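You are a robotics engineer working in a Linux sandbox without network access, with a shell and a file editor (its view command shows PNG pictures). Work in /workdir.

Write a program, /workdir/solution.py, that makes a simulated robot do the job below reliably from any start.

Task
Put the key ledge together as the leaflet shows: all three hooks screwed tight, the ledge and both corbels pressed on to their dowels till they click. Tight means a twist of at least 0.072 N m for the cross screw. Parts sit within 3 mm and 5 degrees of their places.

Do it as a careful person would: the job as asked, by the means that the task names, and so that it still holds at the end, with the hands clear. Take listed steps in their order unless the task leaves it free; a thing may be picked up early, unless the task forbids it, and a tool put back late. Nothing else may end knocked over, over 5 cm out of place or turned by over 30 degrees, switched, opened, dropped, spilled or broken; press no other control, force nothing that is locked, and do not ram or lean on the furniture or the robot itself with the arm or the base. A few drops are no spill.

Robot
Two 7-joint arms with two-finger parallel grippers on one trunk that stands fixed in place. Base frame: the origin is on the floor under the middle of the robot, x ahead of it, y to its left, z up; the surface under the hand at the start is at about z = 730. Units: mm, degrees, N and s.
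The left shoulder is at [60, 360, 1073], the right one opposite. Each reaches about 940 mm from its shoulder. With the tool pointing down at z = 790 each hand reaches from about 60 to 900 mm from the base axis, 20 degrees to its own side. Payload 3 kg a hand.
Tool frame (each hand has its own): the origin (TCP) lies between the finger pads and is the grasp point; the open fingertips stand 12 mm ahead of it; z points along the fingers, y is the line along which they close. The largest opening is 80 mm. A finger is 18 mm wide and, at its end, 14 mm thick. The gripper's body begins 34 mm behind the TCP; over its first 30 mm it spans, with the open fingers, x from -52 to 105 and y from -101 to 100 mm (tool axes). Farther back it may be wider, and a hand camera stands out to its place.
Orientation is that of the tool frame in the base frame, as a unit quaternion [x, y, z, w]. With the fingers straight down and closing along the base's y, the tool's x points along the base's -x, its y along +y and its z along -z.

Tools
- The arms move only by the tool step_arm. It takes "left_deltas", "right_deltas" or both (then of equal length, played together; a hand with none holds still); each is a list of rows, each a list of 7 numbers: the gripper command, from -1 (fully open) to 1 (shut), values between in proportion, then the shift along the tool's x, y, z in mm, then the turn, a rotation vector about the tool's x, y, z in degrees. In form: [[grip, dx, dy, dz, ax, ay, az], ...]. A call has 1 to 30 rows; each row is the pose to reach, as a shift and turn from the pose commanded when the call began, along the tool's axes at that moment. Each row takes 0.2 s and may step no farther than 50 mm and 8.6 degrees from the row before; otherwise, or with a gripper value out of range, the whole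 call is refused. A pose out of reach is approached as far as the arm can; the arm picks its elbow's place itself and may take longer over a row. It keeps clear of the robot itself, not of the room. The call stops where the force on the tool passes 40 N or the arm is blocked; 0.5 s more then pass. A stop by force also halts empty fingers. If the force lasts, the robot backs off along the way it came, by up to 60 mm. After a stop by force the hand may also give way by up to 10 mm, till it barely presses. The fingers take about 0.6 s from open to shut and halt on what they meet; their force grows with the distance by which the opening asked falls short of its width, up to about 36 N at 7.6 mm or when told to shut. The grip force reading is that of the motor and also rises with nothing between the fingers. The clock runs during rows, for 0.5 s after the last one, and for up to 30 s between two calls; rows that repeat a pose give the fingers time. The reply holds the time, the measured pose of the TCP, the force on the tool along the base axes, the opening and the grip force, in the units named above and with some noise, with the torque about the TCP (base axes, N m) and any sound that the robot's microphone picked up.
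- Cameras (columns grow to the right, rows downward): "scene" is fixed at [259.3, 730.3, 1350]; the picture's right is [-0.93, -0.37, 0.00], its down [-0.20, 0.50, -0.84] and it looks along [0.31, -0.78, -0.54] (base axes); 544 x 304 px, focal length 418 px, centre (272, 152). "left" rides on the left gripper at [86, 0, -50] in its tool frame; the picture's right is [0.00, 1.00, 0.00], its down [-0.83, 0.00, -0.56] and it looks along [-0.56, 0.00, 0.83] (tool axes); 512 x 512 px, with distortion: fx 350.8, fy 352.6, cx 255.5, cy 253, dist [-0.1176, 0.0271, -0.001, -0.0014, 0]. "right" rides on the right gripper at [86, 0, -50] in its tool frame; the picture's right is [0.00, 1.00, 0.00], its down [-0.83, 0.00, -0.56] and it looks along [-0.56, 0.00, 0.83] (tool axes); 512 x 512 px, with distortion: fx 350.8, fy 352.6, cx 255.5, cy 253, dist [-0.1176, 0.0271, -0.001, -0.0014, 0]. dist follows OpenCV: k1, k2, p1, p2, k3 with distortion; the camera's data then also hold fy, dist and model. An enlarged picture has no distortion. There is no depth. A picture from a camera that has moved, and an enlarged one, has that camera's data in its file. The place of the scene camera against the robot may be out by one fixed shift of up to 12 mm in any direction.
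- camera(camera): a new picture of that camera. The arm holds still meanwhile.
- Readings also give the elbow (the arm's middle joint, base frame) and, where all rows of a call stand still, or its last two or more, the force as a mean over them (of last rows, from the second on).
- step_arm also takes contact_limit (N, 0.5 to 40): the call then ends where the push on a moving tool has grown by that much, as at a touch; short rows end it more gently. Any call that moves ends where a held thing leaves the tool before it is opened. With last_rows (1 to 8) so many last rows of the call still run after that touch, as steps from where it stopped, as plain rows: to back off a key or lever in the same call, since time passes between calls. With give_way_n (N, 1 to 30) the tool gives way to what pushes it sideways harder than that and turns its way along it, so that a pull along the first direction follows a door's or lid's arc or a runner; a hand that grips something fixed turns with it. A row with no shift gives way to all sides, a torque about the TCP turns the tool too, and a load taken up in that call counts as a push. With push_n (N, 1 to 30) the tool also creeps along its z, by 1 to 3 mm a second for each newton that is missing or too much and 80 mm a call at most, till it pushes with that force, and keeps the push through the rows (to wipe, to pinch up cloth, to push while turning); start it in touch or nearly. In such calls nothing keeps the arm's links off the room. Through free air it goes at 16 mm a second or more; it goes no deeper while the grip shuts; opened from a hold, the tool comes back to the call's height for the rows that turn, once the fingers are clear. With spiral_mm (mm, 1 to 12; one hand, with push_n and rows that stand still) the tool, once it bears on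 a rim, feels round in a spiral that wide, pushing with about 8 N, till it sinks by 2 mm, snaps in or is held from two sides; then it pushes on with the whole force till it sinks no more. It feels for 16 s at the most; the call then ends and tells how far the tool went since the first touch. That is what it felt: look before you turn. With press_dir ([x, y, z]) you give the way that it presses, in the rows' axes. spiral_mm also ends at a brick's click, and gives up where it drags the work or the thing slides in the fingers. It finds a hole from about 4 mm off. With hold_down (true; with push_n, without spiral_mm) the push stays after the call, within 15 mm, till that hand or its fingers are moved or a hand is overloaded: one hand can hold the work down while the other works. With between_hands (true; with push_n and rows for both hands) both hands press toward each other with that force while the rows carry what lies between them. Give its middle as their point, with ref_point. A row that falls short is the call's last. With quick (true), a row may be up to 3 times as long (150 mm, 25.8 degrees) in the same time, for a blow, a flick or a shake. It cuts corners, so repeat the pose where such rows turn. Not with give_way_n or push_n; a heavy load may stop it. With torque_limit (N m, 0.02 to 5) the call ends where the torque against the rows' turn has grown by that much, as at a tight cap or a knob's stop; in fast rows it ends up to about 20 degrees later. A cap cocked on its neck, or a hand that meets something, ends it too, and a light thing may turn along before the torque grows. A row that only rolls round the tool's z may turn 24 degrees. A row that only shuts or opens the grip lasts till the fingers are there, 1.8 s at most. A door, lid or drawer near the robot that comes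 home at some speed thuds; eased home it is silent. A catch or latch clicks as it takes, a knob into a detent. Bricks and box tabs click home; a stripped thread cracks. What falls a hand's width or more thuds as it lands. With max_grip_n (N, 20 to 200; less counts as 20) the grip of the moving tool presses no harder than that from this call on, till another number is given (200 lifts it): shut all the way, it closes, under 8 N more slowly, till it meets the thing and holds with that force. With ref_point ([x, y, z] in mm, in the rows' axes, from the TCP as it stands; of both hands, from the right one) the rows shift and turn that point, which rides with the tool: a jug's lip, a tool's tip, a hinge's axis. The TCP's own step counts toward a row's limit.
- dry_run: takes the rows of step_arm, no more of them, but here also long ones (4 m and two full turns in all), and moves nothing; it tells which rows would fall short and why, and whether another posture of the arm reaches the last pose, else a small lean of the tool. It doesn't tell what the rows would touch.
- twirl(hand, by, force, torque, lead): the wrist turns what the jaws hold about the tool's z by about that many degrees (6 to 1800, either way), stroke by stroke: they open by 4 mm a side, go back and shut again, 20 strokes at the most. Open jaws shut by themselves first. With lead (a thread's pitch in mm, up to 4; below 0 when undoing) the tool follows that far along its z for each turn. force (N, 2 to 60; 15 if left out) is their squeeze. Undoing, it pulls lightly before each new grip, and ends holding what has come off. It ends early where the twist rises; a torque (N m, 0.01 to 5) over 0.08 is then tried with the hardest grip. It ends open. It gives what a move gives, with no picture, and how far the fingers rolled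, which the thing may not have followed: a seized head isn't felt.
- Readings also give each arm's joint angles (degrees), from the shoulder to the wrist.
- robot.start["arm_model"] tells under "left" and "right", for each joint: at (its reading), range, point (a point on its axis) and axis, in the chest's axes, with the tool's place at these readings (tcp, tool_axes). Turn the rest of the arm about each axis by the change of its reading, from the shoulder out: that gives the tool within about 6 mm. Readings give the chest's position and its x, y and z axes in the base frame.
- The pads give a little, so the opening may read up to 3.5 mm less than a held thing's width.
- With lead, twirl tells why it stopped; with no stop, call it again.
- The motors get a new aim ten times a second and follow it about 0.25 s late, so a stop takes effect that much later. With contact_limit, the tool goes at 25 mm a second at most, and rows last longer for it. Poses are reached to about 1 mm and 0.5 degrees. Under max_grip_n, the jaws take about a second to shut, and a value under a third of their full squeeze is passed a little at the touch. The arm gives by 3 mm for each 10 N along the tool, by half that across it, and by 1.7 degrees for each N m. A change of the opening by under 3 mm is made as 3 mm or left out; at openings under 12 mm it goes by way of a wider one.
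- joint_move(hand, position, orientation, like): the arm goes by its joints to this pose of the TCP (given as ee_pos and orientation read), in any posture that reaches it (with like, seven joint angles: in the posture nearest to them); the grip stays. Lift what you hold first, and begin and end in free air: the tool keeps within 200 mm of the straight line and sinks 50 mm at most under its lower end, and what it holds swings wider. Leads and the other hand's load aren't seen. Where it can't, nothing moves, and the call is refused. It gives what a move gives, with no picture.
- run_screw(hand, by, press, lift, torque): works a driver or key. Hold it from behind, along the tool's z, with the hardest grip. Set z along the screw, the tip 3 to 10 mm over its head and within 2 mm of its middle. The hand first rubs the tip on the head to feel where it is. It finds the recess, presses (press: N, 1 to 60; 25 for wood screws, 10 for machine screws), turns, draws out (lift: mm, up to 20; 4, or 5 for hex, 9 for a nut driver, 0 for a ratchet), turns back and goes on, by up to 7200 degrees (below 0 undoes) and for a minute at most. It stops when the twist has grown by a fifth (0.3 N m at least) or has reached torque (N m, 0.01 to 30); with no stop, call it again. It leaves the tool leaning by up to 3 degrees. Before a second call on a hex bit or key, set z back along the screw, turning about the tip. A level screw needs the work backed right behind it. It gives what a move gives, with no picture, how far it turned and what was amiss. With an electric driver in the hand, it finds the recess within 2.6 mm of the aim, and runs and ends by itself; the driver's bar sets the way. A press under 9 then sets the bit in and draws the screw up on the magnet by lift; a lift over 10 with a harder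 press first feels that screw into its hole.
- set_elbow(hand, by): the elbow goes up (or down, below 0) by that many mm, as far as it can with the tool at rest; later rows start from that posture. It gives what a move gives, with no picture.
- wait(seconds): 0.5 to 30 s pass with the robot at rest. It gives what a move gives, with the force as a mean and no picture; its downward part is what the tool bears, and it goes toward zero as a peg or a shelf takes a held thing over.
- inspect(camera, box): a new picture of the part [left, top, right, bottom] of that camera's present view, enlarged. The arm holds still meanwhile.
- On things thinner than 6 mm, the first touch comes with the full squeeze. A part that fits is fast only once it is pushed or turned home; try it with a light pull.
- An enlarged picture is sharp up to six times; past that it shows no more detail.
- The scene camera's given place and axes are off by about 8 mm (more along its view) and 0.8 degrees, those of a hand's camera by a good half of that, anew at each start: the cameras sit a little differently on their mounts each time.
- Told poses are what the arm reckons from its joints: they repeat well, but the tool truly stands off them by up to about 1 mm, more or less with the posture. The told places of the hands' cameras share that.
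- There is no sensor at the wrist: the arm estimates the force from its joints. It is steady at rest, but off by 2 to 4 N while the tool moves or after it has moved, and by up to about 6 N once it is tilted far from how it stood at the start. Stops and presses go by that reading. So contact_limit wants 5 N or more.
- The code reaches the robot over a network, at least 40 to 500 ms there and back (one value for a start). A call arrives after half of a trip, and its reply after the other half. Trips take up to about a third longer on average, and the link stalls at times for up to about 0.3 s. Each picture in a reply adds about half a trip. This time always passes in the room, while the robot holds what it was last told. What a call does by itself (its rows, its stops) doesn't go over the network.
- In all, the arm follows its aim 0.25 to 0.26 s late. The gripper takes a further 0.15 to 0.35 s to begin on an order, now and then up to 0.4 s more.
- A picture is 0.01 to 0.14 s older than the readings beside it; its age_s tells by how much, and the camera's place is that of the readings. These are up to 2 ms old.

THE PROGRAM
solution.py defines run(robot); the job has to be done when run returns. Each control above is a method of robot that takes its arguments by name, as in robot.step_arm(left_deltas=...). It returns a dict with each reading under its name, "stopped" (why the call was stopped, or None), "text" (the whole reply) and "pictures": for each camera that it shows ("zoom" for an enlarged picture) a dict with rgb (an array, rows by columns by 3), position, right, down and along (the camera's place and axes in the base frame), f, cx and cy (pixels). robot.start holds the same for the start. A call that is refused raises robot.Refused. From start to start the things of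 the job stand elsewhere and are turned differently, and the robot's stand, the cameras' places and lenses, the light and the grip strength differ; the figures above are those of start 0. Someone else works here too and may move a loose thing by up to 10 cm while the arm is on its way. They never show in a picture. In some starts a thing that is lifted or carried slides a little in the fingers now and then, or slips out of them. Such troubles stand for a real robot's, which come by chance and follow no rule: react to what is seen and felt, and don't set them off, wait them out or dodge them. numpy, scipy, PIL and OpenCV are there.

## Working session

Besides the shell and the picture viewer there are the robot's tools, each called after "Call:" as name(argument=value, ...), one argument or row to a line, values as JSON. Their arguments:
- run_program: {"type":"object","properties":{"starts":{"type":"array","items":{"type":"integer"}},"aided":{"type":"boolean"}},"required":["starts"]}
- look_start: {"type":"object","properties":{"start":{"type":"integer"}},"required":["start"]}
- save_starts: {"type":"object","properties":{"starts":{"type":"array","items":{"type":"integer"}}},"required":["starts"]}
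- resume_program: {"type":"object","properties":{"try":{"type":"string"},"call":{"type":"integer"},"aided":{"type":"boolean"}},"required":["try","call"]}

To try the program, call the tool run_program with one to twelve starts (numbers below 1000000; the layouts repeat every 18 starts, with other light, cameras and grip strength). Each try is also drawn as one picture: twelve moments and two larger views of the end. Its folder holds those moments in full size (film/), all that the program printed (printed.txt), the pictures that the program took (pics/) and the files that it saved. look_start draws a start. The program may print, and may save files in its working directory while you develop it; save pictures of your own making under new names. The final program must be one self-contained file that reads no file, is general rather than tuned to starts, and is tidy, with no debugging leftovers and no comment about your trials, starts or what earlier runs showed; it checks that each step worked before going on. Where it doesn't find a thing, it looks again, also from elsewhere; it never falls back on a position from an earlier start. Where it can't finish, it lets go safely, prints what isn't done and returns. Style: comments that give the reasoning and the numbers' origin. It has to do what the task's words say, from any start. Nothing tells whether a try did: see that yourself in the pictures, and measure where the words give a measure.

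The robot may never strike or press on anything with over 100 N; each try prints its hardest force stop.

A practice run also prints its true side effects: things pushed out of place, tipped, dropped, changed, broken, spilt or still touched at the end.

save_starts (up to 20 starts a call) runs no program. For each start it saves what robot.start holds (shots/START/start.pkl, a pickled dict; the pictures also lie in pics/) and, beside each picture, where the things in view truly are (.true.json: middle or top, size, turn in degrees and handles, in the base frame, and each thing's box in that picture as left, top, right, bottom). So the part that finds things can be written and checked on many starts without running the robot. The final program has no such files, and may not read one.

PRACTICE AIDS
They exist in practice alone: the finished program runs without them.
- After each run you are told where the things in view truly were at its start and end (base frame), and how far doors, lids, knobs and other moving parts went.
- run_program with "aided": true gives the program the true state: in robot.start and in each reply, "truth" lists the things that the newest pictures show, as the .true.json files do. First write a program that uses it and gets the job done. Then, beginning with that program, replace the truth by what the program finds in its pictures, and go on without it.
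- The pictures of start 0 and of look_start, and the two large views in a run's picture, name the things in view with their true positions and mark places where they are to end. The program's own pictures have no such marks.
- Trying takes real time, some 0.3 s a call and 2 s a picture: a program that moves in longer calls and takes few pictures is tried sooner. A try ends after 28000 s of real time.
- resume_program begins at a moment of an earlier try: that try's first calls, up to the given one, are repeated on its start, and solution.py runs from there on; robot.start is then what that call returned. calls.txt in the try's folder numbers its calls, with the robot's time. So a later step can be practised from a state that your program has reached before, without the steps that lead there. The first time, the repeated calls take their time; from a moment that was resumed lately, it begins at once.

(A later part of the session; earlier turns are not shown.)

Call:
run_program(
  starts=[50,31,48,52,53,25,35,40,39,44,42,49],
  aided=true,
)

```text
start 50: the program ran to its end; ended at 949 s after 302 calls; force stops 0; side effects: kl driver is still touched; picture: runs/030_start50/film.png
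truly, at the start (base frame, mm): key hook middle [531.0, 44.0, 758.0], turned -79.0 degrees; key hook middle [603.0, 316.0, 758.0], turned -50.0 degrees; key hook middle [491.0, 193.0, 738.0], turned -15.0 degrees; cross screw middle [601.0, 42.0, 749.0], turned -73.0 degrees; ledge middle [815.0, 17.0, 772.0], turned -90.0 degrees; cross screw middle [560.0, 185.0, 749.0], turned 75.0 degrees; corbel middle [700.0, 346.0, 765.0], turned 113.0 degrees; corbel middle [778.0, 351.0, 765.0], turned -48.0 degrees; cross screw middle [525.0, -173.0, 741.0], turned -100.0 degrees; cross screwdriver middle [690.0, -273.0, 753.0], turned 0.0 degrees; back board middle [695.0, 17.0, 753.0], turned -90.0 degrees; blue work board middle [690.0, 17.0, 741.0], turned -90.0 degrees; leaflet middle [974.0, 34.0, 863.0], turned -90.0 degrees
truly, at the end (base frame, mm): key hook middle [670.0, 17.0, 774.0], turned -90.0 degrees; cross screw middle [683.0, 17.0, 752.0], turned -50.0 degrees; ledge middle [815.0, 17.0, 772.0], turned -90.0 degrees; corbel middle [700.0, 346.0, 765.0], turned 113.0 degrees; corbel middle [778.0, 351.0, 765.0], turned -48.0 degrees; cross screw middle [525.0, -173.0, 741.0], turned -100.0 degrees; cross screwdriver middle [680.0, 20.0, 897.0], turned 119.0 degrees; back board middle [694.0, 17.0, 753.0], turned -90.0 degrees; blue work board middle [690.0, 17.0, 741.0], turned -90.0 degrees; leaflet middle [974.0, 34.0, 863.0], turned -90.0 degrees

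start 31: the program ran to its end; ended at 1032 s after 350 calls; force stops 0; side effects: kl driver is still touched; picture: runs/030_start31/film.png
truly, at the start (base frame, mm): key hook middle [516.0, 216.0, 758.0], turned -99.0 degrees; key hook middle [525.0, 92.0, 758.0], turned -93.0 degrees; key hook middle [525.0, 32.0, 758.0], turned -88.0 degrees; ledge middle [765.0, -33.0, 772.0], turned -90.0 degrees; cross screw middle [503.0, -197.0, 749.0], turned 25.0 degrees; corbel middle [707.0, 342.0, 740.0], turned -15.0 degrees; corbel middle [606.0, 306.0, 765.0], turned 169.0 degrees; cross screwdriver middle [640.0, -323.0, 753.0], turned 0.0 degrees; back board middle [645.0, -33.0, 753.0], turned -90.0 degrees; blue work board middle [640.0, -33.0, 741.0], turned -90.0 degrees; leaflet middle [923.0, -51.0, 863.0], turned -93.0 degrees
truly, at the end (base frame, mm): key hook middle [516.0, 216.0, 758.0], turned -99.0 degrees; key hook middle [525.0, 92.0, 758.0], turned -93.0 degrees; key hook middle [619.0, -32.0, 774.0], turned -90.0 degrees; cross screw middle [473.0, -44.0, 733.0], turned 96.0 degrees; ledge middle [765.0, -33.0, 772.0], turned -90.0 degrees; cross screw middle [503.0, -197.0, 749.0], turned 25.0 degrees; corbel middle [707.0, 342.0, 740.0], turned -15.0 degrees; corbel middle [606.0, 306.0, 765.0], turned 169.0 degrees; cross screw middle [632.0, -32.0, 751.0], turned 74.0 degrees; cross screwdriver middle [636.0, -36.0, 889.0], turned -56.0 degrees; back board middle [643.0, -32.0, 753.0], turned -90.0 degrees; blue work board middle [640.0, -33.0, 741.0], turned -90.0 degrees; leaflet middle [923.0, -51.0, 863.0], turned -93.0 degrees

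start 48: the program ran to its end; ended at 892 s after 302 calls; force stops 0; side effects: kl driver is still touched; picture: runs/030_start48/film.png
truly, at the start (base frame, mm): key hook middle [497.0, 18.0, 758.0], turned 86.0 degrees; key hook middle [513.0, 106.0, 758.0], turned -165.0 degrees; key hook middle [770.0, 162.0, 758.0], turned 5.0 degrees; cross screw middle [481.0, -22.0, 741.0], turned 128.0 degrees; ledge middle [765.0, -133.0, 772.0], turned -90.0 degrees; cross screw middle [525.0, -73.0, 749.0], turned -73.0 degrees; corbel middle [671.0, 190.0, 765.0], turned -62.0 degrees; corbel middle [583.0, 174.0, 765.0], turned -32.0 degrees; cross screw middle [524.0, -104.0, 749.0], turned 137.0 degrees; back board middle [645.0, -133.0, 753.0], turned -90.0 degrees; cross screwdriver middle [640.0, -423.0, 753.0], turned 0.0 degrees; blue work board middle [640.0, -133.0, 741.0], turned -90.0 degrees
truly, at the end (base frame, mm): key hook middle [620.0, -132.0, 774.0], turned -90.0 degrees; key hook middle [513.0, 106.0, 758.0], turned -165.0 degrees; key hook middle [770.0, 162.0, 758.0], turned 5.0 degrees; cross screw middle [481.0, -22.0, 741.0], turned 128.0 degrees; ledge middle [765.0, -133.0, 772.0], turned -90.0 degrees; cross screw middle [525.0, -73.0, 749.0], turned -73.0 degrees; corbel middle [671.0, 191.0, 765.0], turned -62.0 degrees; corbel middle [583.0, 174.0, 765.0], turned -32.0 degrees; cross screw middle [633.0, -133.0, 751.0], turned -146.0 degrees; cross screwdriver middle [633.0, -131.0, 893.0], turned 96.0 degrees; back board middle [644.0, -133.0, 753.0], turned -90.0 degrees; blue work board middle [640.0, -133.0, 741.0], turned -90.0 degrees; leaflet middle [919.0, -114.0, 863.0], turned -87.0 degrees

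start 52: the program ran to its end; ended at 955 s after 326 calls; force stops 0; side effects: kl driver is still touched; picture: runs/030_start52/film.png
truly, at the start (base frame, mm): key hook middle [474.0, -120.0, 756.0], turned 143.0 degrees; key hook middle [748.0, 289.0, 750.0], turned -73.0 degrees; key hook middle [490.0, -284.0, 758.0], turned 124.0 degrees; cross screw middle [480.0, -180.0, 741.0], turned -178.0 degrees; ledge middle [765.0, -83.0, 772.0], turned -90.0 degrees; cross screw middle [500.0, -245.0, 749.0], turned -170.0 degrees; corbel middle [701.0, 221.0, 765.0], turned -74.0 degrees; corbel middle [527.0, 236.0, 765.0], turned -47.0 degrees; cross screw middle [524.0, -57.0, 749.0], turned -139.0 degrees; cross screwdriver middle [640.0, -373.0, 753.0], turned 0.0 degrees; back board middle [645.0, -83.0, 753.0], turned -90.0 degrees; blue work board middle [640.0, -83.0, 741.0], turned -90.0 degrees; leaflet middle [935.0, -168.0, 863.0], turned -90.0 degrees
truly, at the end (base frame, mm): key hook middle [620.0, -83.0, 774.0], turned -89.0 degrees; key hook middle [748.0, 289.0, 750.0], turned -73.0 degrees; key hook middle [490.0, -284.0, 758.0], turned 124.0 degrees; cross screw middle [480.0, -180.0, 741.0], turned -178.0 degrees; ledge middle [765.0, -83.0, 772.0], turned -90.0 degrees; cross screw middle [500.0, -245.0, 749.0], turned -170.0 degrees; corbel middle [701.0, 221.0, 765.0], turned -74.0 degrees; corbel middle [527.0, 236.0, 765.0], turned -47.0 degrees; cross screw middle [633.0, -83.0, 752.0], turned -64.0 degrees; cross screwdriver middle [629.0, -85.0, 893.0], turned -159.0 degrees; back board middle [644.0, -83.0, 753.0], turned -90.0 degrees; blue work board middle [640.0, -83.0, 741.0], turned -90.0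 degrees; leaflet middle [935.0, -168.0, 863.0], turned -90.0 degrees

start 53: the program ran to its end; ended at 939 s after 344 calls; force stops 0; side effects: kl driver is still touched; picture: runs/030_start53/film.png
truly, at the start (base frame, mm): key hook middle [494.0, 123.0, 738.0], turned 176.0 degrees; key hook middle [594.0, 69.0, 758.0], turned 87.0 degrees; key hook middle [820.0, 275.0, 758.0], turned -23.0 degrees; cross screw middle [536.0, -165.0, 749.0], turned -1.0 degrees; ledge middle [815.0, 17.0, 772.0], turned -90.0 degrees; cross screw middle [538.0, -64.0, 749.0], turned -11.0 degrees; corbel middle [686.0, 328.0, 765.0], turned -89.0 degrees; corbel middle [539.0, 283.0, 765.0], turned 142.0 degrees; cross screw middle [612.0, -1.0, 749.0], turned -43.0 degrees; back board middle [695.0, 17.0, 753.0], turned -90.0 degrees; blue work board middle [690.0, 17.0, 741.0], turned -90.0 degrees; cross screwdriver middle [690.0, -273.0, 753.0], turned 0.0 degrees
truly, at the end (base frame, mm): key hook middle [494.0, 123.0, 738.0], turned 176.0 degrees; key hook middle [671.0, 17.0, 774.0], turned -90.0 degrees; key hook middle [820.0, 275.0, 758.0], turned -23.0 degrees; cross screw middle [536.0, -165.0, 749.0], turned -1.0 degrees; ledge middle [815.0, 17.0, 772.0], turned -90.0 degrees; cross screw middle [538.0, -64.0, 749.0], turned -11.0 degrees; corbel middle [686.0, 328.0, 765.0], turned -89.0 degrees; corbel middle [539.0, 283.0, 765.0], turned 142.0 degrees; cross screw middle [684.0, 17.0, 752.0], turned -47.0 degrees; cross screwdriver middle [681.0, 20.0, 897.0], turned 134.0 degrees; back board middle [695.0, 17.0, 753.0], turned -90.0 degrees; blue work board middle [690.0, 17.0, 741.0], turned -90.0 degrees; leaflet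 middle [988.0, -17.0, 863.0], turned -90.0 degrees

start 25: the program ran to its end; ended at 992 s after 385 calls; force stops 0; side effects: kl driver is still touched; picture: runs/030_start25/film.png
truly, at the start (base frame, mm): key hook middle [515.0, 109.0, 758.0], turned 163.0 degrees; key hook middle [559.0, 175.0, 758.0], turned -124.0 degrees; key hook middle [684.0, 238.0, 750.0], turned 47.0 degrees; cross screw middle [520.0, -123.0, 749.0], turned 89.0 degrees; ledge middle [765.0, -133.0, 772.0], turned -90.0 degrees; cross screw middle [490.0, -145.0, 749.0], turned 60.0 degrees; corbel middle [785.0, 143.0, 765.0], turned 79.0 degrees; corbel middle [755.0, 205.0, 765.0], turned 128.0 degrees; cross screw middle [476.0, -285.0, 741.0], turned -123.0 degrees; cross screwdriver middle [640.0, -423.0, 753.0], turned 0.0 degrees; back board middle [645.0, -133.0, 753.0], turned -90.0 degrees; blue work board middle [640.0, -133.0, 741.0], turned -90.0 degrees; leaflet middle [919.0, -114.0, 863.0], turned -87.0 degrees
truly, at the end (base frame, mm): key hook middle [620.0, -132.0, 774.0], turned -90.0 degrees; key hook middle [559.0, 175.0, 758.0], turned -124.0 degrees; key hook middle [684.0, 238.0, 750.0], turned 47.0 degrees; cross screw middle [633.0, -132.0, 751.0], turned -170.0 degrees; ledge middle [765.0, -133.0, 772.0], turned -90.0 degrees; cross screw middle [490.0, -145.0, 749.0], turned 60.0 degrees; corbel middle [785.0, 143.0, 765.0], turned 79.0 degrees; corbel middle [755.0, 205.0, 765.0], turned 128.0 degrees; cross screwdriver middle [635.0, -132.0, 891.0], turned 3.0 degrees; back board middle [644.0, -132.0, 753.0], turned -90.0 degrees; blue work board middle [640.0, -133.0, 741.0], turned -90.0 degrees; leaflet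 middle [919.0, -114.0, 863.0], turned -87.0 degrees

start 35: the program ran to its end; ended at 931 s after 332 calls; force stops 0; side effects: kl driver is still touched; picture: runs/030_start35/film.png
truly, at the start (base frame, mm): key hook middle [494.0, 123.0, 738.0], turned 176.0 degrees; key hook middle [594.0, 69.0, 758.0], turned 87.0 degrees; key hook middle [820.0, 275.0, 758.0], turned -23.0 degrees; cross screw middle [536.0, -165.0, 749.0], turned -1.0 degrees; ledge middle [815.0, 17.0, 772.0], turned -90.0 degrees; cross screw middle [538.0, -64.0, 749.0], turned -11.0 degrees; corbel middle [686.0, 328.0, 765.0], turned -89.0 degrees; corbel middle [539.0, 283.0, 765.0], turned 142.0 degrees; cross screw middle [612.0, -1.0, 749.0], turned -43.0 degrees; cross screwdriver middle [690.0, -273.0, 753.0], turned 0.0 degrees; back board middle [695.0, 17.0, 753.0], turned -90.0 degrees; blue work board middle [690.0, 17.0, 741.0], turned -90.0 degrees; leaflet middle [988.0, -17.0, 863.0], turned -90.0 degrees
truly, at the end (base frame, mm): key hook middle [494.0, 123.0, 738.0], turned 176.0 degrees; key hook middle [671.0, 17.0, 774.0], turned -90.0 degrees; key hook middle [820.0, 275.0, 758.0], turned -23.0 degrees; cross screw middle [536.0, -165.0, 749.0], turned -1.0 degrees; ledge middle [815.0, 17.0, 772.0], turned -90.0 degrees; cross screw middle [538.0, -64.0, 749.0], turned -11.0 degrees; corbel middle [686.0, 328.0, 765.0], turned -89.0 degrees; corbel middle [539.0, 283.0, 765.0], turned 142.0 degrees; cross screw middle [684.0, 17.0, 751.0], turned -46.0 degrees; cross screwdriver middle [682.0, 16.0, 891.0], turned -149.0 degrees; back board middle [695.0, 17.0, 753.0], turned -90.0 degrees; blue work board middle [690.0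, 17.0, 741.0], turned -90.0 degrees; leaflet middle [988.0, -17.0, 863.0], turned -90.0 degrees

start 40: the program ran to its end; ended at 967 s after 371 calls; force stops 0; side effects: kl driver is still touched; picture: runs/030_start40/film.png
truly, at the start (base frame, mm): key hook middle [558.0, 346.0, 758.0], turned 32.0 degrees; key hook middle [525.0, 142.0, 758.0], turned -93.0 degrees; key hook middle [539.0, 21.0, 758.0], turned -107.0 degrees; ledge middle [765.0, 17.0, 772.0], turned -90.0 degrees; cross screw middle [525.0, -58.0, 749.0], turned -90.0 degrees; corbel middle [651.0, 337.0, 765.0], turned 68.0 degrees; corbel middle [496.0, 238.0, 765.0], turned -67.0 degrees; cross screwdriver middle [640.0, -273.0, 753.0], turned 0.0 degrees; back board middle [645.0, 17.0, 753.0], turned -90.0 degrees; blue work board middle [640.0, 17.0, 741.0], turned -90.0 degrees; leaflet middle [922.0, -20.0, 863.0], turned -91.0 degrees
truly, at the end (base frame, mm): key hook middle [558.0, 346.0, 758.0], turned 32.0 degrees; key hook middle [525.0, 142.0, 758.0], turned -93.0 degrees; key hook middle [621.0, 17.0, 774.0], turned -90.0 degrees; cross screw middle [634.0, 17.0, 751.0], turned 22.0 degrees; ledge middle [765.0, 17.0, 772.0], turned -90.0 degrees; cross screw middle [525.0, -58.0, 749.0], turned -90.0 degrees; corbel middle [651.0, 336.0, 765.0], turned 68.0 degrees; corbel middle [496.0, 237.0, 765.0], turned -67.0 degrees; cross screw middle [492.0, -148.0, 749.0], turned -127.0 degrees; cross screwdriver middle [637.0, 19.0, 892.0], turned 25.0 degrees; back board middle [645.0, 17.0, 753.0], turned -90.0 degrees; blue work board middle [640.0, 17.0, 741.0], turned -90.0 degrees; leaflet middle [922.0, -20.0, 863.0], turned -91.0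 degrees

start 39: the program ran to its end; ended at 966 s after 335 calls; force stops 0; side effects: kl driver is still touched; picture: runs/030_start39/film.png
truly, at the start (base frame, mm): key hook middle [575.0, 252.0, 758.0], turned -86.0 degrees; key hook middle [518.0, 56.0, 755.0], turned 80.0 degrees; key hook middle [529.0, 196.0, 758.0], turned -82.0 degrees; cross screw middle [555.0, 121.0, 749.0], turned -105.0 degrees; ledge middle [815.0, 67.0, 772.0], turned -90.0 degrees; cross screw middle [601.0, 91.0, 749.0], turned 81.0 degrees; corbel middle [651.0, 394.0, 765.0], turned -76.0 degrees; corbel middle [570.0, 372.0, 765.0], turned 18.0 degrees; cross screw middle [526.0, 109.0, 741.0], turned 18.0 degrees; cross screwdriver middle [690.0, -223.0, 753.0], turned 0.0 degrees; back board middle [695.0, 67.0, 753.0], turned -90.0 degrees; blue work board middle [690.0, 67.0, 741.0], turned -90.0 degrees
truly, at the end (base frame, mm): key hook middle [575.0, 252.0, 758.0], turned -86.0 degrees; key hook middle [670.0, 68.0, 774.0], turned -90.0 degrees; key hook middle [528.0, 196.0, 757.0], turned -84.0 degrees; cross screw middle [555.0, 121.0, 749.0], turned -105.0 degrees; ledge middle [815.0, 67.0, 772.0], turned -90.0 degrees; cross screw middle [683.0, 68.0, 751.0], turned -77.0 degrees; corbel middle [651.0, 394.0, 765.0], turned -76.0 degrees; corbel middle [570.0, 372.0, 765.0], turned 18.0 degrees; cross screw middle [526.0, 109.0, 741.0], turned 18.0 degrees; cross screwdriver middle [685.0, 69.0, 893.0], turned 15.0 degrees; back board middle [694.0, 68.0, 753.0], turned -90.0 degrees; blue work board middle [690.0, 67.0, 741.0], turned -90.0 degrees; leaflet middle [985.0, 151.0, 863.0], turned -89.0 degrees

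start 44: the program ran to its end; ended at 983 s after 384 calls; force stops 0; side effects: kl driver is still touched; picture: runs/030_start44/film.png
truly, at the start (base frame, mm): key hook middle [507.0, 94.0, 758.0], turned 54.0 degrees; key hook middle [554.0, -77.0, 758.0], turned 171.0 degrees; key hook middle [488.0, 24.0, 758.0], turned 146.0 degrees; cross screw middle [498.0, -25.0, 749.0], turned -54.0 degrees; ledge middle [765.0, -33.0, 772.0], turned -90.0 degrees; cross screw middle [550.0, -2.0, 749.0], turned 36.0 degrees; corbel middle [836.0, 213.0, 740.0], turned 142.0 degrees; corbel middle [694.0, 284.0, 765.0], turned 108.0 degrees; cross screw middle [477.0, -174.0, 741.0], turned 116.0 degrees; cross screwdriver middle [640.0, -323.0, 753.0], turned 0.0 degrees; back board middle [645.0, -33.0, 753.0], turned -90.0 degrees; blue work board middle [640.0, -33.0, 741.0], turned -90.0 degrees
truly, at the end (base frame, mm): key hook middle [507.0, 94.0, 758.0], turned 54.0 degrees; key hook middle [620.0, -33.0, 774.0], turned -89.0 degrees; key hook middle [488.0, 24.0, 758.0], turned 146.0 degrees; cross screw middle [633.0, -33.0, 752.0], turned 63.0 degrees; ledge middle [765.0, -33.0, 772.0], turned -90.0 degrees; cross screw middle [550.0, -2.0, 749.0], turned 36.0 degrees; corbel middle [836.0, 213.0, 740.0], turned 142.0 degrees; corbel middle [694.0, 284.0, 765.0], turned 108.0 degrees; cross screw middle [477.0, -174.0, 741.0], turned 116.0 degrees; cross screwdriver middle [629.0, -31.0, 893.0], turned 153.0 degrees; back board middle [644.0, -33.0, 753.0], turned -90.0 degrees; blue work board middle [640.0, -33.0, 741.0], turned -90.0 degrees; leaflet middle [919.0, -61.0, 863.0], turned -93.0 degrees

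start 42: the program ran to its end; ended at 1457 s after 579 calls; force stops 0; side effects: none; picture: runs/030_start42/film.png
truly, at the start (base frame, mm): key hook middle [481.0, -53.0, 758.0], turned 98.0 degrees; key hook middle [769.0, 145.0, 758.0], turned 129.0 degrees; key hook middle [481.0, -200.0, 758.0], turned 108.0 degrees; ledge middle [765.0, -133.0, 772.0], turned -90.0 degrees; cross screw middle [510.0, -307.0, 749.0], turned -97.0 degrees; corbel middle [618.0, 155.0, 765.0], turned -104.0 degrees; corbel middle [705.0, 236.0, 740.0], turned -64.0 degrees; cross screwdriver middle [640.0, -423.0, 753.0], turned 0.0 degrees; back board middle [645.0, -133.0, 753.0], turned -90.0 degrees; blue work board middle [640.0, -133.0, 741.0], turned -90.0 degrees
truly, at the end (base frame, mm): key hook middle [501.0, 62.0, 745.0], turned -68.0 degrees; key hook middle [561.0, 32.0, 746.0], turned 42.0 degrees; key hook middle [621.0, -132.0, 776.0], turned -88.0 degrees; cross screw middle [496.0, 100.0, 749.0], turned 40.0 degrees; ledge middle [765.0, -133.0, 772.0], turned -90.0 degrees; cross screw middle [510.0, -307.0, 749.0], turned -97.0 degrees; corbel middle [618.0, 155.0, 765.0], turned -104.0 degrees; corbel middle [705.0, 236.0, 740.0], turned -64.0 degrees; cross screw middle [523.0, -117.0, 749.0], turned 70.0 degrees; back board middle [645.0, -133.0, 753.0], turned -90.0 degrees; blue work board middle [640.0, -133.0, 741.0], turned -90.0 degrees; cross screwdriver middle [640.0, -423.0, 753.0], turned 0.0 degrees; leaflet middle [929.0, -175.0, 863.0], turned -88.0 degrees
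Trouble: the hook isn't at its seat.
Trouble: the hook couldn't be turned as needed.
Trouble: the fingers didn't get the hook.
Trouble: the hook couldn't be turned as needed.
Trouble: the fingers didn't get the hook.
Trouble: the fingers met something beside the hook.
 return umr_minimum(a, axis, None, out, keepdims, initial, where)
  File "solution.py", line 2500, in time_up
    def time_up(*a): raise TimeUp()
                     ^^^^^^^^^^^^^^
<run_path>.TimeUp

start 49: the program ran to its end; ended at 971 s after 370 calls; force stops 0; side effects: kl driver is still touched; picture: runs/030_start49/film.png
truly, at the start (base frame, mm): key hook middle [516.0, 216.0, 758.0], turned -99.0 degrees; key hook middle [525.0, 92.0, 758.0], turned -93.0 degrees; key hook middle [525.0, 32.0, 758.0], turned -88.0 degrees; cross screw middle [473.0, -44.0, 733.0], turned 96.0 degrees; ledge middle [765.0, -33.0, 772.0], turned -90.0 degrees; cross screw middle [503.0, -197.0, 749.0], turned 25.0 degrees; corbel middle [707.0, 343.0, 740.0], turned -15.0 degrees; corbel middle [606.0, 306.0, 765.0], turned 169.0 degrees; cross screw middle [488.0, -136.0, 749.0], turned -45.0 degrees; back board middle [645.0, -33.0, 753.0], turned -90.0 degrees; blue work board middle [640.0, -33.0, 741.0], turned -90.0 degrees; cross screwdriver middle [640.0, -323.0, 753.0], turned 0.0 degrees
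truly, at the end (base frame, mm): key hook middle [516.0, 216.0, 758.0], turned -99.0 degrees; key hook middle [525.0, 92.0, 758.0], turned -93.0 degrees; key hook middle [621.0, -33.0, 774.0], turned -90.0 degrees; cross screw middle [473.0, -44.0, 733.0], turned 96.0 degrees; ledge middle [765.0, -33.0, 772.0], turned -90.0 degrees; cross screw middle [503.0, -197.0, 749.0], turned 25.0 degrees; corbel middle [707.0, 343.0, 740.0], turned -15.0 degrees; corbel middle [606.0, 306.0, 765.0], turned 169.0 degrees; cross screw middle [634.0, -33.0, 751.0], turned 23.0 degrees; cross screwdriver middle [637.0, -31.0, 892.0], turned 23.0 degrees; back board middle [645.0, -33.0, 753.0], turned -90.0 degrees; blue work board middle [640.0, -33.0, 741.0], turned -90.0 degrees; leaflet middle [923.0, -51.0, 863.0], turned -93.0 degrees
```

```bash
cd /workdir; ls; ls src dev; wc -l src/*; for s in 50 31 48 52 53 25 35 40 39 44 42 49; do echo "== $s"; grep STINT runs/030_start$s/log.txt | cut -c1-170; done
```

```text
benches
dev
pics
runs
shots
solution.py
src
start0
dev:
a1.py
a10.py
a11.py
a2.py
a3.py
a4.py
a5.py
a6.py
a7.py
a8.py
a9.py
base.py
bn.py
dist.py
dv.py
e1.py
e2.py
e3.py
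e4.py
e5.py
e6.py
e7.py
e8.py
ecommon.py
ed.py
f1.py
f2.py
f3.py
f4.py
fake.py
fd.py
fk.sh
fl.py
fl2.py
ik.py
j1.py
k1.py
k2.py
k3.py
k4.py
k5.py
k6.py
k7.py
k8.py
l2.py
lg.sh
lst.py
m.png
m2.png
m3.png
mL.png
mR.png
mc.py
mk.sh
mon.sh
mon.txt
mont.py
mount005_start0L.npy
mount005_start0R.npy
mount005_start4L.npy
mount005_start4R.npy
mountL.npy
mountR.npy
o1.txt
o2.txt
old_geom.py
p1.py
p2.py
pl.py
rb.py
rec.py
rs.py
rs2.py
rv.py
t1.py
t2.py
t3.py
t4.py
t5.py
t7.py
tj.py
tp.py
vis0.py
w1.py
x1.py
x2.py
x3.py
x4.py
x5.py
x6.py

src:
a_geom.py
b_models.py
c_view.py
d_hand.py
e_bench.py
f_find.py
g_plan.py
h_work.py
i_carry.py
j_job.py
   228 src/a_geom.py
   202 src/b_models.py
   148 src/c_view.py
   322 src/d_hand.py
   113 src/e_bench.py
   308 src/f_find.py
   194 src/g_plan.py
   263 src/h_work.py
   254 src/i_carry.py
   455 src/j_job.py
  2487 total
== 50
  310 t327 STINT 16 2.20 1.30 48 311 942.80 -0.20 39 99.0 [ 5.6   0.46 20.39] None 
  346 t355 STINT 10 2.20 0 4 163 943.00 -1.70 13 99.0 [-1.6   0.78 19.29] None 
  379 t381 STINT 10 0 0 -3 219 940.90 -0.70 13 99.0 [-1.19  0.64 18.53] None 
  524 t511 STINT 16 2.20 0 33 13 943.60 -1.60 62 41.0 [-2.51  2.22 22.77] None 
  610 t584 STINT 10 2.20 1.30 26 254 943.70 -1.90 52 41.0 [-2.69  0.94 21.5 ] None 
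  725 t668 STINT 10 0 1.30 40 45 941.60 -0.50 63 0.0 [ 1.66 -1.69 18.44] the bit has found no recess 
  818 t737 STINT 16 0 0 39 170 941.60 -0.40 51 41.0 [-2.65  1.86 21.13] None 
  856 t768 STINT 16 0 1.30 16 119 941.30 -1.40 13 99.0 [-0.85 -0.42 16.53] None 
  913 t813 STINT 16 0 1.30 2 88 942.20 -2.20 26 99.0 [ 1.23  0.11 15.98] None 
 1007 t882 STINT 16 2.20 1.30 34 22 943.70 -0.90 50 51.0 [-1.3   1.14 20.45] None 
 1097 t946 STINT 10 0 1.30 14 135 941.80 -0.30 50 51.0 [-1.78  0.12 18.9 ] None 
== 31
  352 t354 STINT 10 2.20 0 27 218 944.90 0.30 44 99.0 [-1.3  -2.38 18.94] None 
  413 t403 STINT 10 0 1.30 36 242 942.20 0.40 27 99.0 [ 1.84  1.22 18.52] None 
  453 t440 STINT 10 2.20 1.30 16 226 944.40 -0.90 14 99.0 [-2.47  0.09 18.78] None 
  490 t472 STINT 16 2.20 0 8 15 944.60 -0.90 14 98.0 [-2.52  0.79 18.18] None 
  528 t509 STINT 16 0 1.30 45 245 943.20 0.00 14 99.0 [-2.46 -0.76 17.47] None 
  623 t617 STINT 10 0 0 33 249 942.50 1.10 25 99.0 [-2.12  1.57 18.07] None 
  696 t680 STINT 16 2.20 1.30 25 51 945.00 0.50 39 99.0 [-2.43  0.72 17.45] None 
  754 t733 STINT 16 0 0 31 358 942.10 0.30 34 99.0 [-0.35 -1.11 16.5 ] None 
  831 t794 STINT 16 2.20 1.30 29 214 944.80 0.50 40 98.0 [-3.28  1.66 16.57] None 
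  900 t855 STINT 16 2.20 0 48 186 944.50 0.00 37 0.0 [ 1.56 -0.63 15.55] the bit has found no recess 
  935 t883 STINT 10 0 0 -14 303 942.40 0.50 14 99.0 [-2.42  0.14 15.79] None 
  988 t933 STINT 10 2.20 1.30 5 109 944.50 -0.60 27 98.0 [ 1.    1.34 15.14] None 
 1025 t966 STINT 16 0 1.30 15 37 942.80 -0.90 18 99.0 [-1.6   1.27 14.54] None 
 1093 t1028 STINT 10 0 1.30 34 76 941.80 0.70 38 0.0 [ 0.68 -0.08 14.08] the bit has found no recess 
== 48
  363 t366 STINT 16 0 0 5 43 943.20 0.60 36 99.0 [-2.62 -0.57 22.58] None 
  412 t396 STINT 10 2.20 0 26 218 946.00 -1.20 17 99.0 [-1.61 -3.38 21.8 ] None 
  513 t464 STINT 16 0 1.30 15 33 943.50 1.10 54 99.0 [-0.51 -0.74 18.86] None 
  555 t499 STINT 10 0 1.30 48 316 944.60 0.50 15 99.0 [ 0.15 -0.68 18.37] None 
  642 t565 STINT 16 2.20 0 5 308 945.30 0.30 52 41.0 [-0.74 -3.4  23.28] None 
  702 t616 STINT 16 2.20 1.30 -10 167 945.10 0.90 30 99.0 [-1.35 -1.03 18.23] None 
  765 t672 STINT 10 2.20 1.30 9 343 945.10 0.80 39 0.0 [-0.86  1.2  17.65] the bit has found no recess 
  829 t725 STINT 10 0 0 -4 90 943.30 -1.10 35 0.0 [-0.55  0.51 17.02] the bit has found no recess 
  877 t760 STINT 10 0 1.30 34 319 943.50 0.10 18 99.0 [ 0.22 -3.05 17.19] None 
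  937 t808 STINT 10 0 0 17 137 943.90 -0.10 27 99.0 [-2.57 -0.9  16.79] None 
 1066 t890 STINT 16 2.20 0 38 233 945.90 2.10 63 0.0 [-0.61 -0.14 16.23] the bit has found no recess 
== 52
  353 t366 STINT 16 2.20 1.30 -3 52 944.30 -0.90 43 99.0 [-2.72 -1.38 18.63] None 
  404 t405 STINT 16 2.20 0 25 150 944.00 -0.10 16 99.0 [-2.94  2.3  18.65] None 
  469 t460 STINT 16 0 1.30 11 243 942.00 -0.10 31 99.0 [-1.54  1.83 20.38] None 
  579 t572 STINT 10 2.20 0 7 171 945.30 0.50 26 91.0 [-2.04  1.88 22.08] None 
  618 t607 STINT 10 2.20 1.30 55 114 945.80 0.80 15 98.0 [-1.57  0.38 17.67] None 
  657 t639 STINT 10 0 1.30 27 101 943.10 -1.70 16 99.0 [-1.67  1.28 17.85] None 
  736 t699 STINT 16 0 0 39 91 943.90 -0.20 40 99.0 [-1.9   1.18 15.89] None 
  783 t741 STINT 10 0 0 23 67 943.00 0.30 17 91.0 [-1.75  0.83 21.18] None 
  831 t783 STINT 16 2.20 1.30 14 280 945.30 0.50 16 91.0 [-3.34  2.55 20.1 ] None 
  879 t824 STINT 10 0 0 20 311 942.90 -0.80 17 91.0 [-2.16  0.74 19.96] None 
  950 t878 STINT 16 0 1.30 39 26 942.60 -0.80 36 99.0 [-2.45 -0.74 16.16] None 
  992 t911 STINT 16 2.20 0 19 147 945.10 -0.70 17 99.0 [-2.37  2.47 16.24] None 
 1038 t951 STINT 10 0 1.30 54 23 942.40 0.90 14 99.0 [-2.19  0.13 15.42] None 
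== 53
  351 t360 STINT 16 2.20 0 18 241 945.20 -2.50 34 99.0 [ 2.62  0.59 20.92] None 
  400 t395 STINT 16 0 1.30 43 226 942.40 -0.60 19 99.0 [-2.65  2.85 20.22] None 
  442 t428 STINT 10 0 1.30 37 16 941.80 -0.90 18 99.0 [-0.38 -0.64 19.39] None 
  543 t531 STINT 10 2.20 0 19 354 943.70 -0.40 22 99.0 [-0.57  0.12 19.79] None 
  594 t570 STINT 16 0 0 -7 329 942.50 -0.40 26 99.0 [-0.76 -0.19 19.73] None 
  644 t610 STINT 10 2.20 1.30 54 127 943.70 -1.20 18 91.0 [-1.01  0.47 22.86] None 
  689 t649 STINT 10 0 0 20 320 941.00 -1.50 16 91.0 [-1.55  0.35 23.22] None 
  745 t693 STINT 16 2.20 1.30 47 289 943.30 -2.40 28 99.0 [ 0.52  0.94 18.58] None 
  790 t728 STINT 10 2.20 1.30 -14 248 944.20 -2.00 20 99.0 [-0.58 -0.02 18.64] None 
  826 t760 STINT 16 0 1.30 11 29 941.90 0.10 13 99.0 [-0.71  0.2  18.16] None 
  884 t804 STINT 16 2.20 0 -9 290 944.30 -1.10 30 99.0 [-0.23  0.35 17.18] None 
  959 t862 STINT 10 2.20 0 48 254 944.40 -1.80 37 98.0 [ 0.25  0.01 16.65] None 
  997 t896 STINT 10 0 0 -2 281 942.10 -2.50 14 99.0 [-0.5   0.36 16.3 ] None 
 1048 t935 STINT 16 2.20 1.30 27 227 944.40 -3.40 17 91.0 [-2.48  0.96 20.73] None 
== 25
  372 t371 STINT 10 2.20 0 23 28 944.00 -1.60 46 99.0 [ 0.06 -0.73 19.7 ] None 
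  410 t400 STINT 10 0 0 -8 88 942.50 -1.00 16 99.0 [-0.84 -2.59 19.6 ] None 
  453 t434 STINT 10 0 1.30 39 6 942.40 0.30 19 99.0 [-0.86 -2.49 19.17] None 
  493 t470 STINT 16 2.20 0 35 243 944.90 -0.20 18 99.0 [-0.43 -1.04 18.86] None 
  530 t503 STINT 16 0 0 13 68 942.30 0.50 18 99.0 [ 0.42 -3.56 18.91] None 
  578 t549 STINT 10 2.20 1.30 -10 108 944.90 -1.30 25 99.0 [-2.24 -0.25 18.31] None 
  621 t586 STINT 16 0 1.30 29 218 942.00 -1.20 18 99.0 [-0.36 -3.02 17.91] None 
  666 t628 STINT 16 2.20 1.30 24 182 944.70 -1.10 19 99.0 [ 1.02 -3.77 18.19] None 
  794 t749 STINT 16 0 0 -5 243 943.40 -1.50 44 99.0 [ 3.3  -0.69 20.08] None 
  839 t786 STINT 10 0 0 14 135 943.40 -0.30 19 99.0 [-0.04 -2.01 16.47] None 
  887 t828 STINT 16 2.20 1.30 40 100 946.20 -1.30 18 99.0 [ 0.76 -3.74 16.38] None 
  933 t866 STINT 16 0 1.30 23 215 943.80 -0.70 19 99.0 [-1.7  -4.61 16.79] None 
 1021 t959 STINT 10 2.20 1.30 40 53 944.30 0.80 22 99.0 [-0.75 -0.96 15.46] None 
 1055 t989 STINT 10 0 1.30 49 127 941.80 -0.70 18 62.0 [ 1.37 -0.9  14.51] the twist has grown 
== 35
  287 t312 STINT 16 2.20 0 -10 100 944.10 -2.00 34 99.0 [ 1.76  2.12 20.38] None 
  339 t353 STINT 16 0 1.30 18 41 942.00 -1.60 25 99.0 [-0.15  1.35 19.3 ] None 
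  405 t400 STINT 10 2.20 1.30 32 299 944.10 -1.90 32 99.0 [-0.48 -1.06 19.11] None 
  454 t442 STINT 10 0 1.30 9 40 941.70 -2.50 25 99.0 [ 1.56  1.19 19.07] None 
  504 t482 STINT 10 0 0 -5 271 941.70 -0.50 27 99.0 [ 2.06  1.42 18.53] None 
  553 t527 STINT 16 2.20 1.30 -10 252 945.40 -1.70 26 99.0 [-1.08  1.44 17.35] None 
  619 t580 STINT 16 0 0 52 78 942.30 -1.80 37 99.0 [ 0.04 -0.34 19.14] None 
  654 t605 STINT 10 2.20 0 3 348 944.30 -0.80 16 99.0 [-0.81  0.83 17.59] None 
  715 t654 STINT 16 0 0 8 308 941.60 -1.80 28 98.0 [ 0.43  0.79 17.3 ] None 
  752 t686 STINT 10 0 0 -4 147 941.50 -1.90 13 99.0 [-1.04  0.44 17.46] None 
  795 t720 STINT 10 2.20 0 -8 244 944.00 -0.50 19 99.0 [-0.86 -0.74 17.51] None 
  845 t761 STINT 16 2.20 0 26 207 943.70 -1.80 27 98.0 [ 0.72  1.88 17.4 ] None 
  904 t807 STINT 10 0 1.30 -12 10 941.80 -1.20 27 98.0 [ 0.69 -0.06 16.15] None 
  962 t853 STINT 16 0 1.30 10 0 941.70 -1.50 31 99.0 [ 0.83  1.2  16.5 ] None 
 1023 t901 STINT 16 2.20 1.30 -4 352 943.30 -1.10 34 99.0 [-0.32 -1.01 15.48] None 
 1061 t928 STINT 10 2.20 1.30 48 293 943.40 -2.70 16 4.0 [ 0.2  -0.32 14.51] the twist has grown 
== 40
  342 t327 STINT 16 2.20 1.30 5 254 944.20 -0.70 40 99.0 [-2.44 -1.43 21.62] None 
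  393 t364 STINT 10 2.20 1.30 3 82 944.30 0.00 24 99.0 [ 0.64  0.39 20.81] None 
  452 t415 STINT 10 2.20 0 8 87 943.80 0.40 31 99.0 [-1.36 -0.82 20.28] None 
  488 t443 STINT 10 0 0 21 109 941.70 -0.50 16 91.0 [-1.03  2.03 23.68] None 
  536 t488 STINT 16 0 1.30 4 151 941.70 0.60 25 99.0 [ 0.59  1.52 20.53] None 
  585 t534 STINT 16 0 0 4 223 941.10 0.40 25 98.0 [-0.87  1.26 19.55] None 
  621 t568 STINT 16 2.20 0 15 130 943.50 1.10 14 99.0 [-3.1   1.51 20.08] None 
  666 t608 STINT 10 0 1.30 23 137 941.20 -0.20 19 99.0 [-1.14  0.15 19.15] None 
  708 t645 STINT 16 2.20 0 11 191 944.40 1.00 16 91.0 [-1.98  1.55 23.03] None 
  757 t688 STINT 16 2.20 1.30 -3 50 943.70 0.00 21 98.0 [-3.89  0.39 19.  ] None 
  792 t719 STINT 10 0 0 39 287 942.40 -0.50 14 99.0 [-3.29  0.76 19.01] None 
  927 t842 STINT 10 2.20 0 7 76 943.60 0.40 47 99.0 [-1.28  1.03 17.23] None 
  961 t870 STINT 16 0 0 -12 17 941.90 1.20 14 99.0 [-1.97  1.45 18.16] None 
 1018 t915 STINT 16 0 1.30 -7 229 941.10 0.10 24 98.0 [-2.34  0.92 16.15] None 
 1081 t964 STINT 10 0 1.30 36 40 941.20 1.00 28 98.0 [ 1.18  1.42 15.73] None 
== 39
  376 t377 STINT 10 2.20 1.30 38 85 945.10 -0.60 42 99.0 [-0.44 -1.83 19.17] None 
  428 t414 STINT 16 0 1.30 53 167 943.10 -2.50 18 99.0 [-1.93  0.79 18.25] None 
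  479 t458 STINT 10 0 1.30 -13 201 943.30 1.10 21 99.0 [-0.13 -0.08 19.35] None 
  540 t508 STINT 16 0 0 2 292 942.40 0.00 31 99.0 [-0.58 -1.29 17.89] None 
  583 t547 STINT 10 2.20 0 27 130 945.10 1.40 17 91.0 [-1.57  0.92 21.6 ] None 
  634 t594 STINT 10 0 0 -3 138 942.80 -0.40 24 99.0 [ 0.89  0.79 17.52] None 
  672 t625 STINT 16 2.20 1.30 39 184 944.80 0.50 17 91.0 [-2.61  1.97 21.83] None 
  774 t710 STINT 16 2.20 0 39 290 945.10 -0.50 60 99.0 [-2.51  0.31 16.6 ] None 
  808 t739 STINT 16 0 1.30 3 149 943.20 -1.00 15 99.0 [-2.11  0.82 15.55] None 
  915 t847 STINT 16 0 0 45 100 942.80 -0.40 24 99.0 [-3.03  1.59 16.06] None 
  957 t879 STINT 10 2.20 1.30 41 43 945.00 -0.20 17 99.0 [-0.88 -0.73 15.74] None 
 1014 t924 STINT 10 0 0 25 351 943.10 0.40 26 98.0 [-0.22  1.45 15.84] None 
 1070 t962 STINT 10 0 1.30 1 173 943.30 -1.30 24 98.0 [ 0.23  1.13 15.81] None 
== 44
  312 t300 STINT 10 2.20 1.30 -7 328 942.80 -0.70 21 99.0 [-1.81  1.09 19.79] None 
  355 t336 STINT 10 2.20 0 30 188 942.20 -1.30 15 98.0 [-2.02  0.52 20.36] None 
  398 t369 STINT 16 0 1.30 0 354 940.70 -1.40 14 98.0 [-2.19  1.43 19.86] None 
  440 t405 STINT 16 2.20 1.30 17 104 942.40 -0.60 16 99.0 [-1.77  1.25 19.56] None 
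  477 t440 STINT 16 0 0 -5 278 939.60 -1.90 14 91.0 [-3.16  1.99 23.95] None 
  543 t505 STINT 16 2.20 0 39 104 942.80 -2.10 50 0.0 [ 2.1   0.47 19.18] the bit has found no recess 
  623 t592 STINT 10 0 1.30 4 246 941.90 -1.60 20 99.0 [-2.42  1.7  18.22] None 
  659 t627 STINT 10 0 0 6 352 941.70 -0.70 16 99.0 [-2.37  1.37 18.6 ] None 
  692 t658 STINT 16 2.20 1.30 23 73 944.00 -1.10 12 99.0 [-3.54 -0.38 18.02] None 
  728 t692 STINT 16 2.20 0 44 31 943.30 -1.50 14 99.0 [-3.04  0.02 17.5 ] None 
  786 t744 STINT 10 0 1.30 -1 65 941.20 -1.00 34 98.0 [-0.46 -0.53 17.71] None 
  915 t860 STINT 16 0 0 48 189 941.20 -1.60 43 99.0 [-1.58 -1.35 17.69] None 
  947 t884 STINT 16 0 1.30 -14 287 942.10 -0.90 13 99.0 [-2.07  1.86 17.16] None 
 1022 t949 STINT 10 2.20 0 50 258 944.20 -1.10 49 0.0 [ 1.24  0.74 16.04] the bit has found no recess 
 1061 t980 STINT 10 0 0 14 338 942.10 -1.20 14 99.0 [-1.51  0.63 16.36] None 
== 42
== 49
  302 t293 STINT 10 2.20 0 28 153 944.80 -0.20 23 99.0 [-2.17  0.58 18.73] None 
  348 t326 STINT 10 0 0 47 195 942.30 0.30 19 91.0 [-1.15  1.21 23.31] None 
  386 t359 STINT 10 0 1.30 39 188 942.10 -1.10 14 99.0 [-1.52 -0.16 19.34] None 
  440 t403 STINT 16 0 0 -11 63 942.50 -1.00 26 98.0 [ 1.28  0.01 17.99] None 
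  545 t514 STINT 10 2.20 1.30 -11 205 944.90 -2.40 38 99.0 [-1.34 -1.   17.32] None 
  603 t566 STINT 16 2.20 0 44 88 944.70 -1.80 34 99.0 [-0.88 -0.84 16.87] None 
  635 t597 STINT 16 0 1.30 46 245 942.70 -0.60 13 99.0 [-2.26 -1.17 16.85] None 
  694 t644 STINT 16 2.20 1.30 44 209 945.30 -1.60 34 99.0 [-1.32 -1.87 16.08] None 
  727 t669 STINT 10 0 0 -13 36 942.50 -0.80 14 99.0 [-1.09  1.47 15.52] None 
  843 t783 STINT 10 0 1.30 45 142 942.40 -1.30 41 99.0 [-2.71 -1.34 15.95] None 
  906 t831 STINT 16 0 0 40 14 943.10 -2.30 37 99.0 [-1.47 -1.53 14.71] None 
  940 t861 STINT 10 2.20 1.30 -14 51 944.00 -1.10 14 99.0 [-0.34  0.74 14.46] None 
 1059 t968 STINT 16 2.20 1.30 50 205 943.40 -2.50 38 99.0 [ 4.51  1.79 14.54] None 
```

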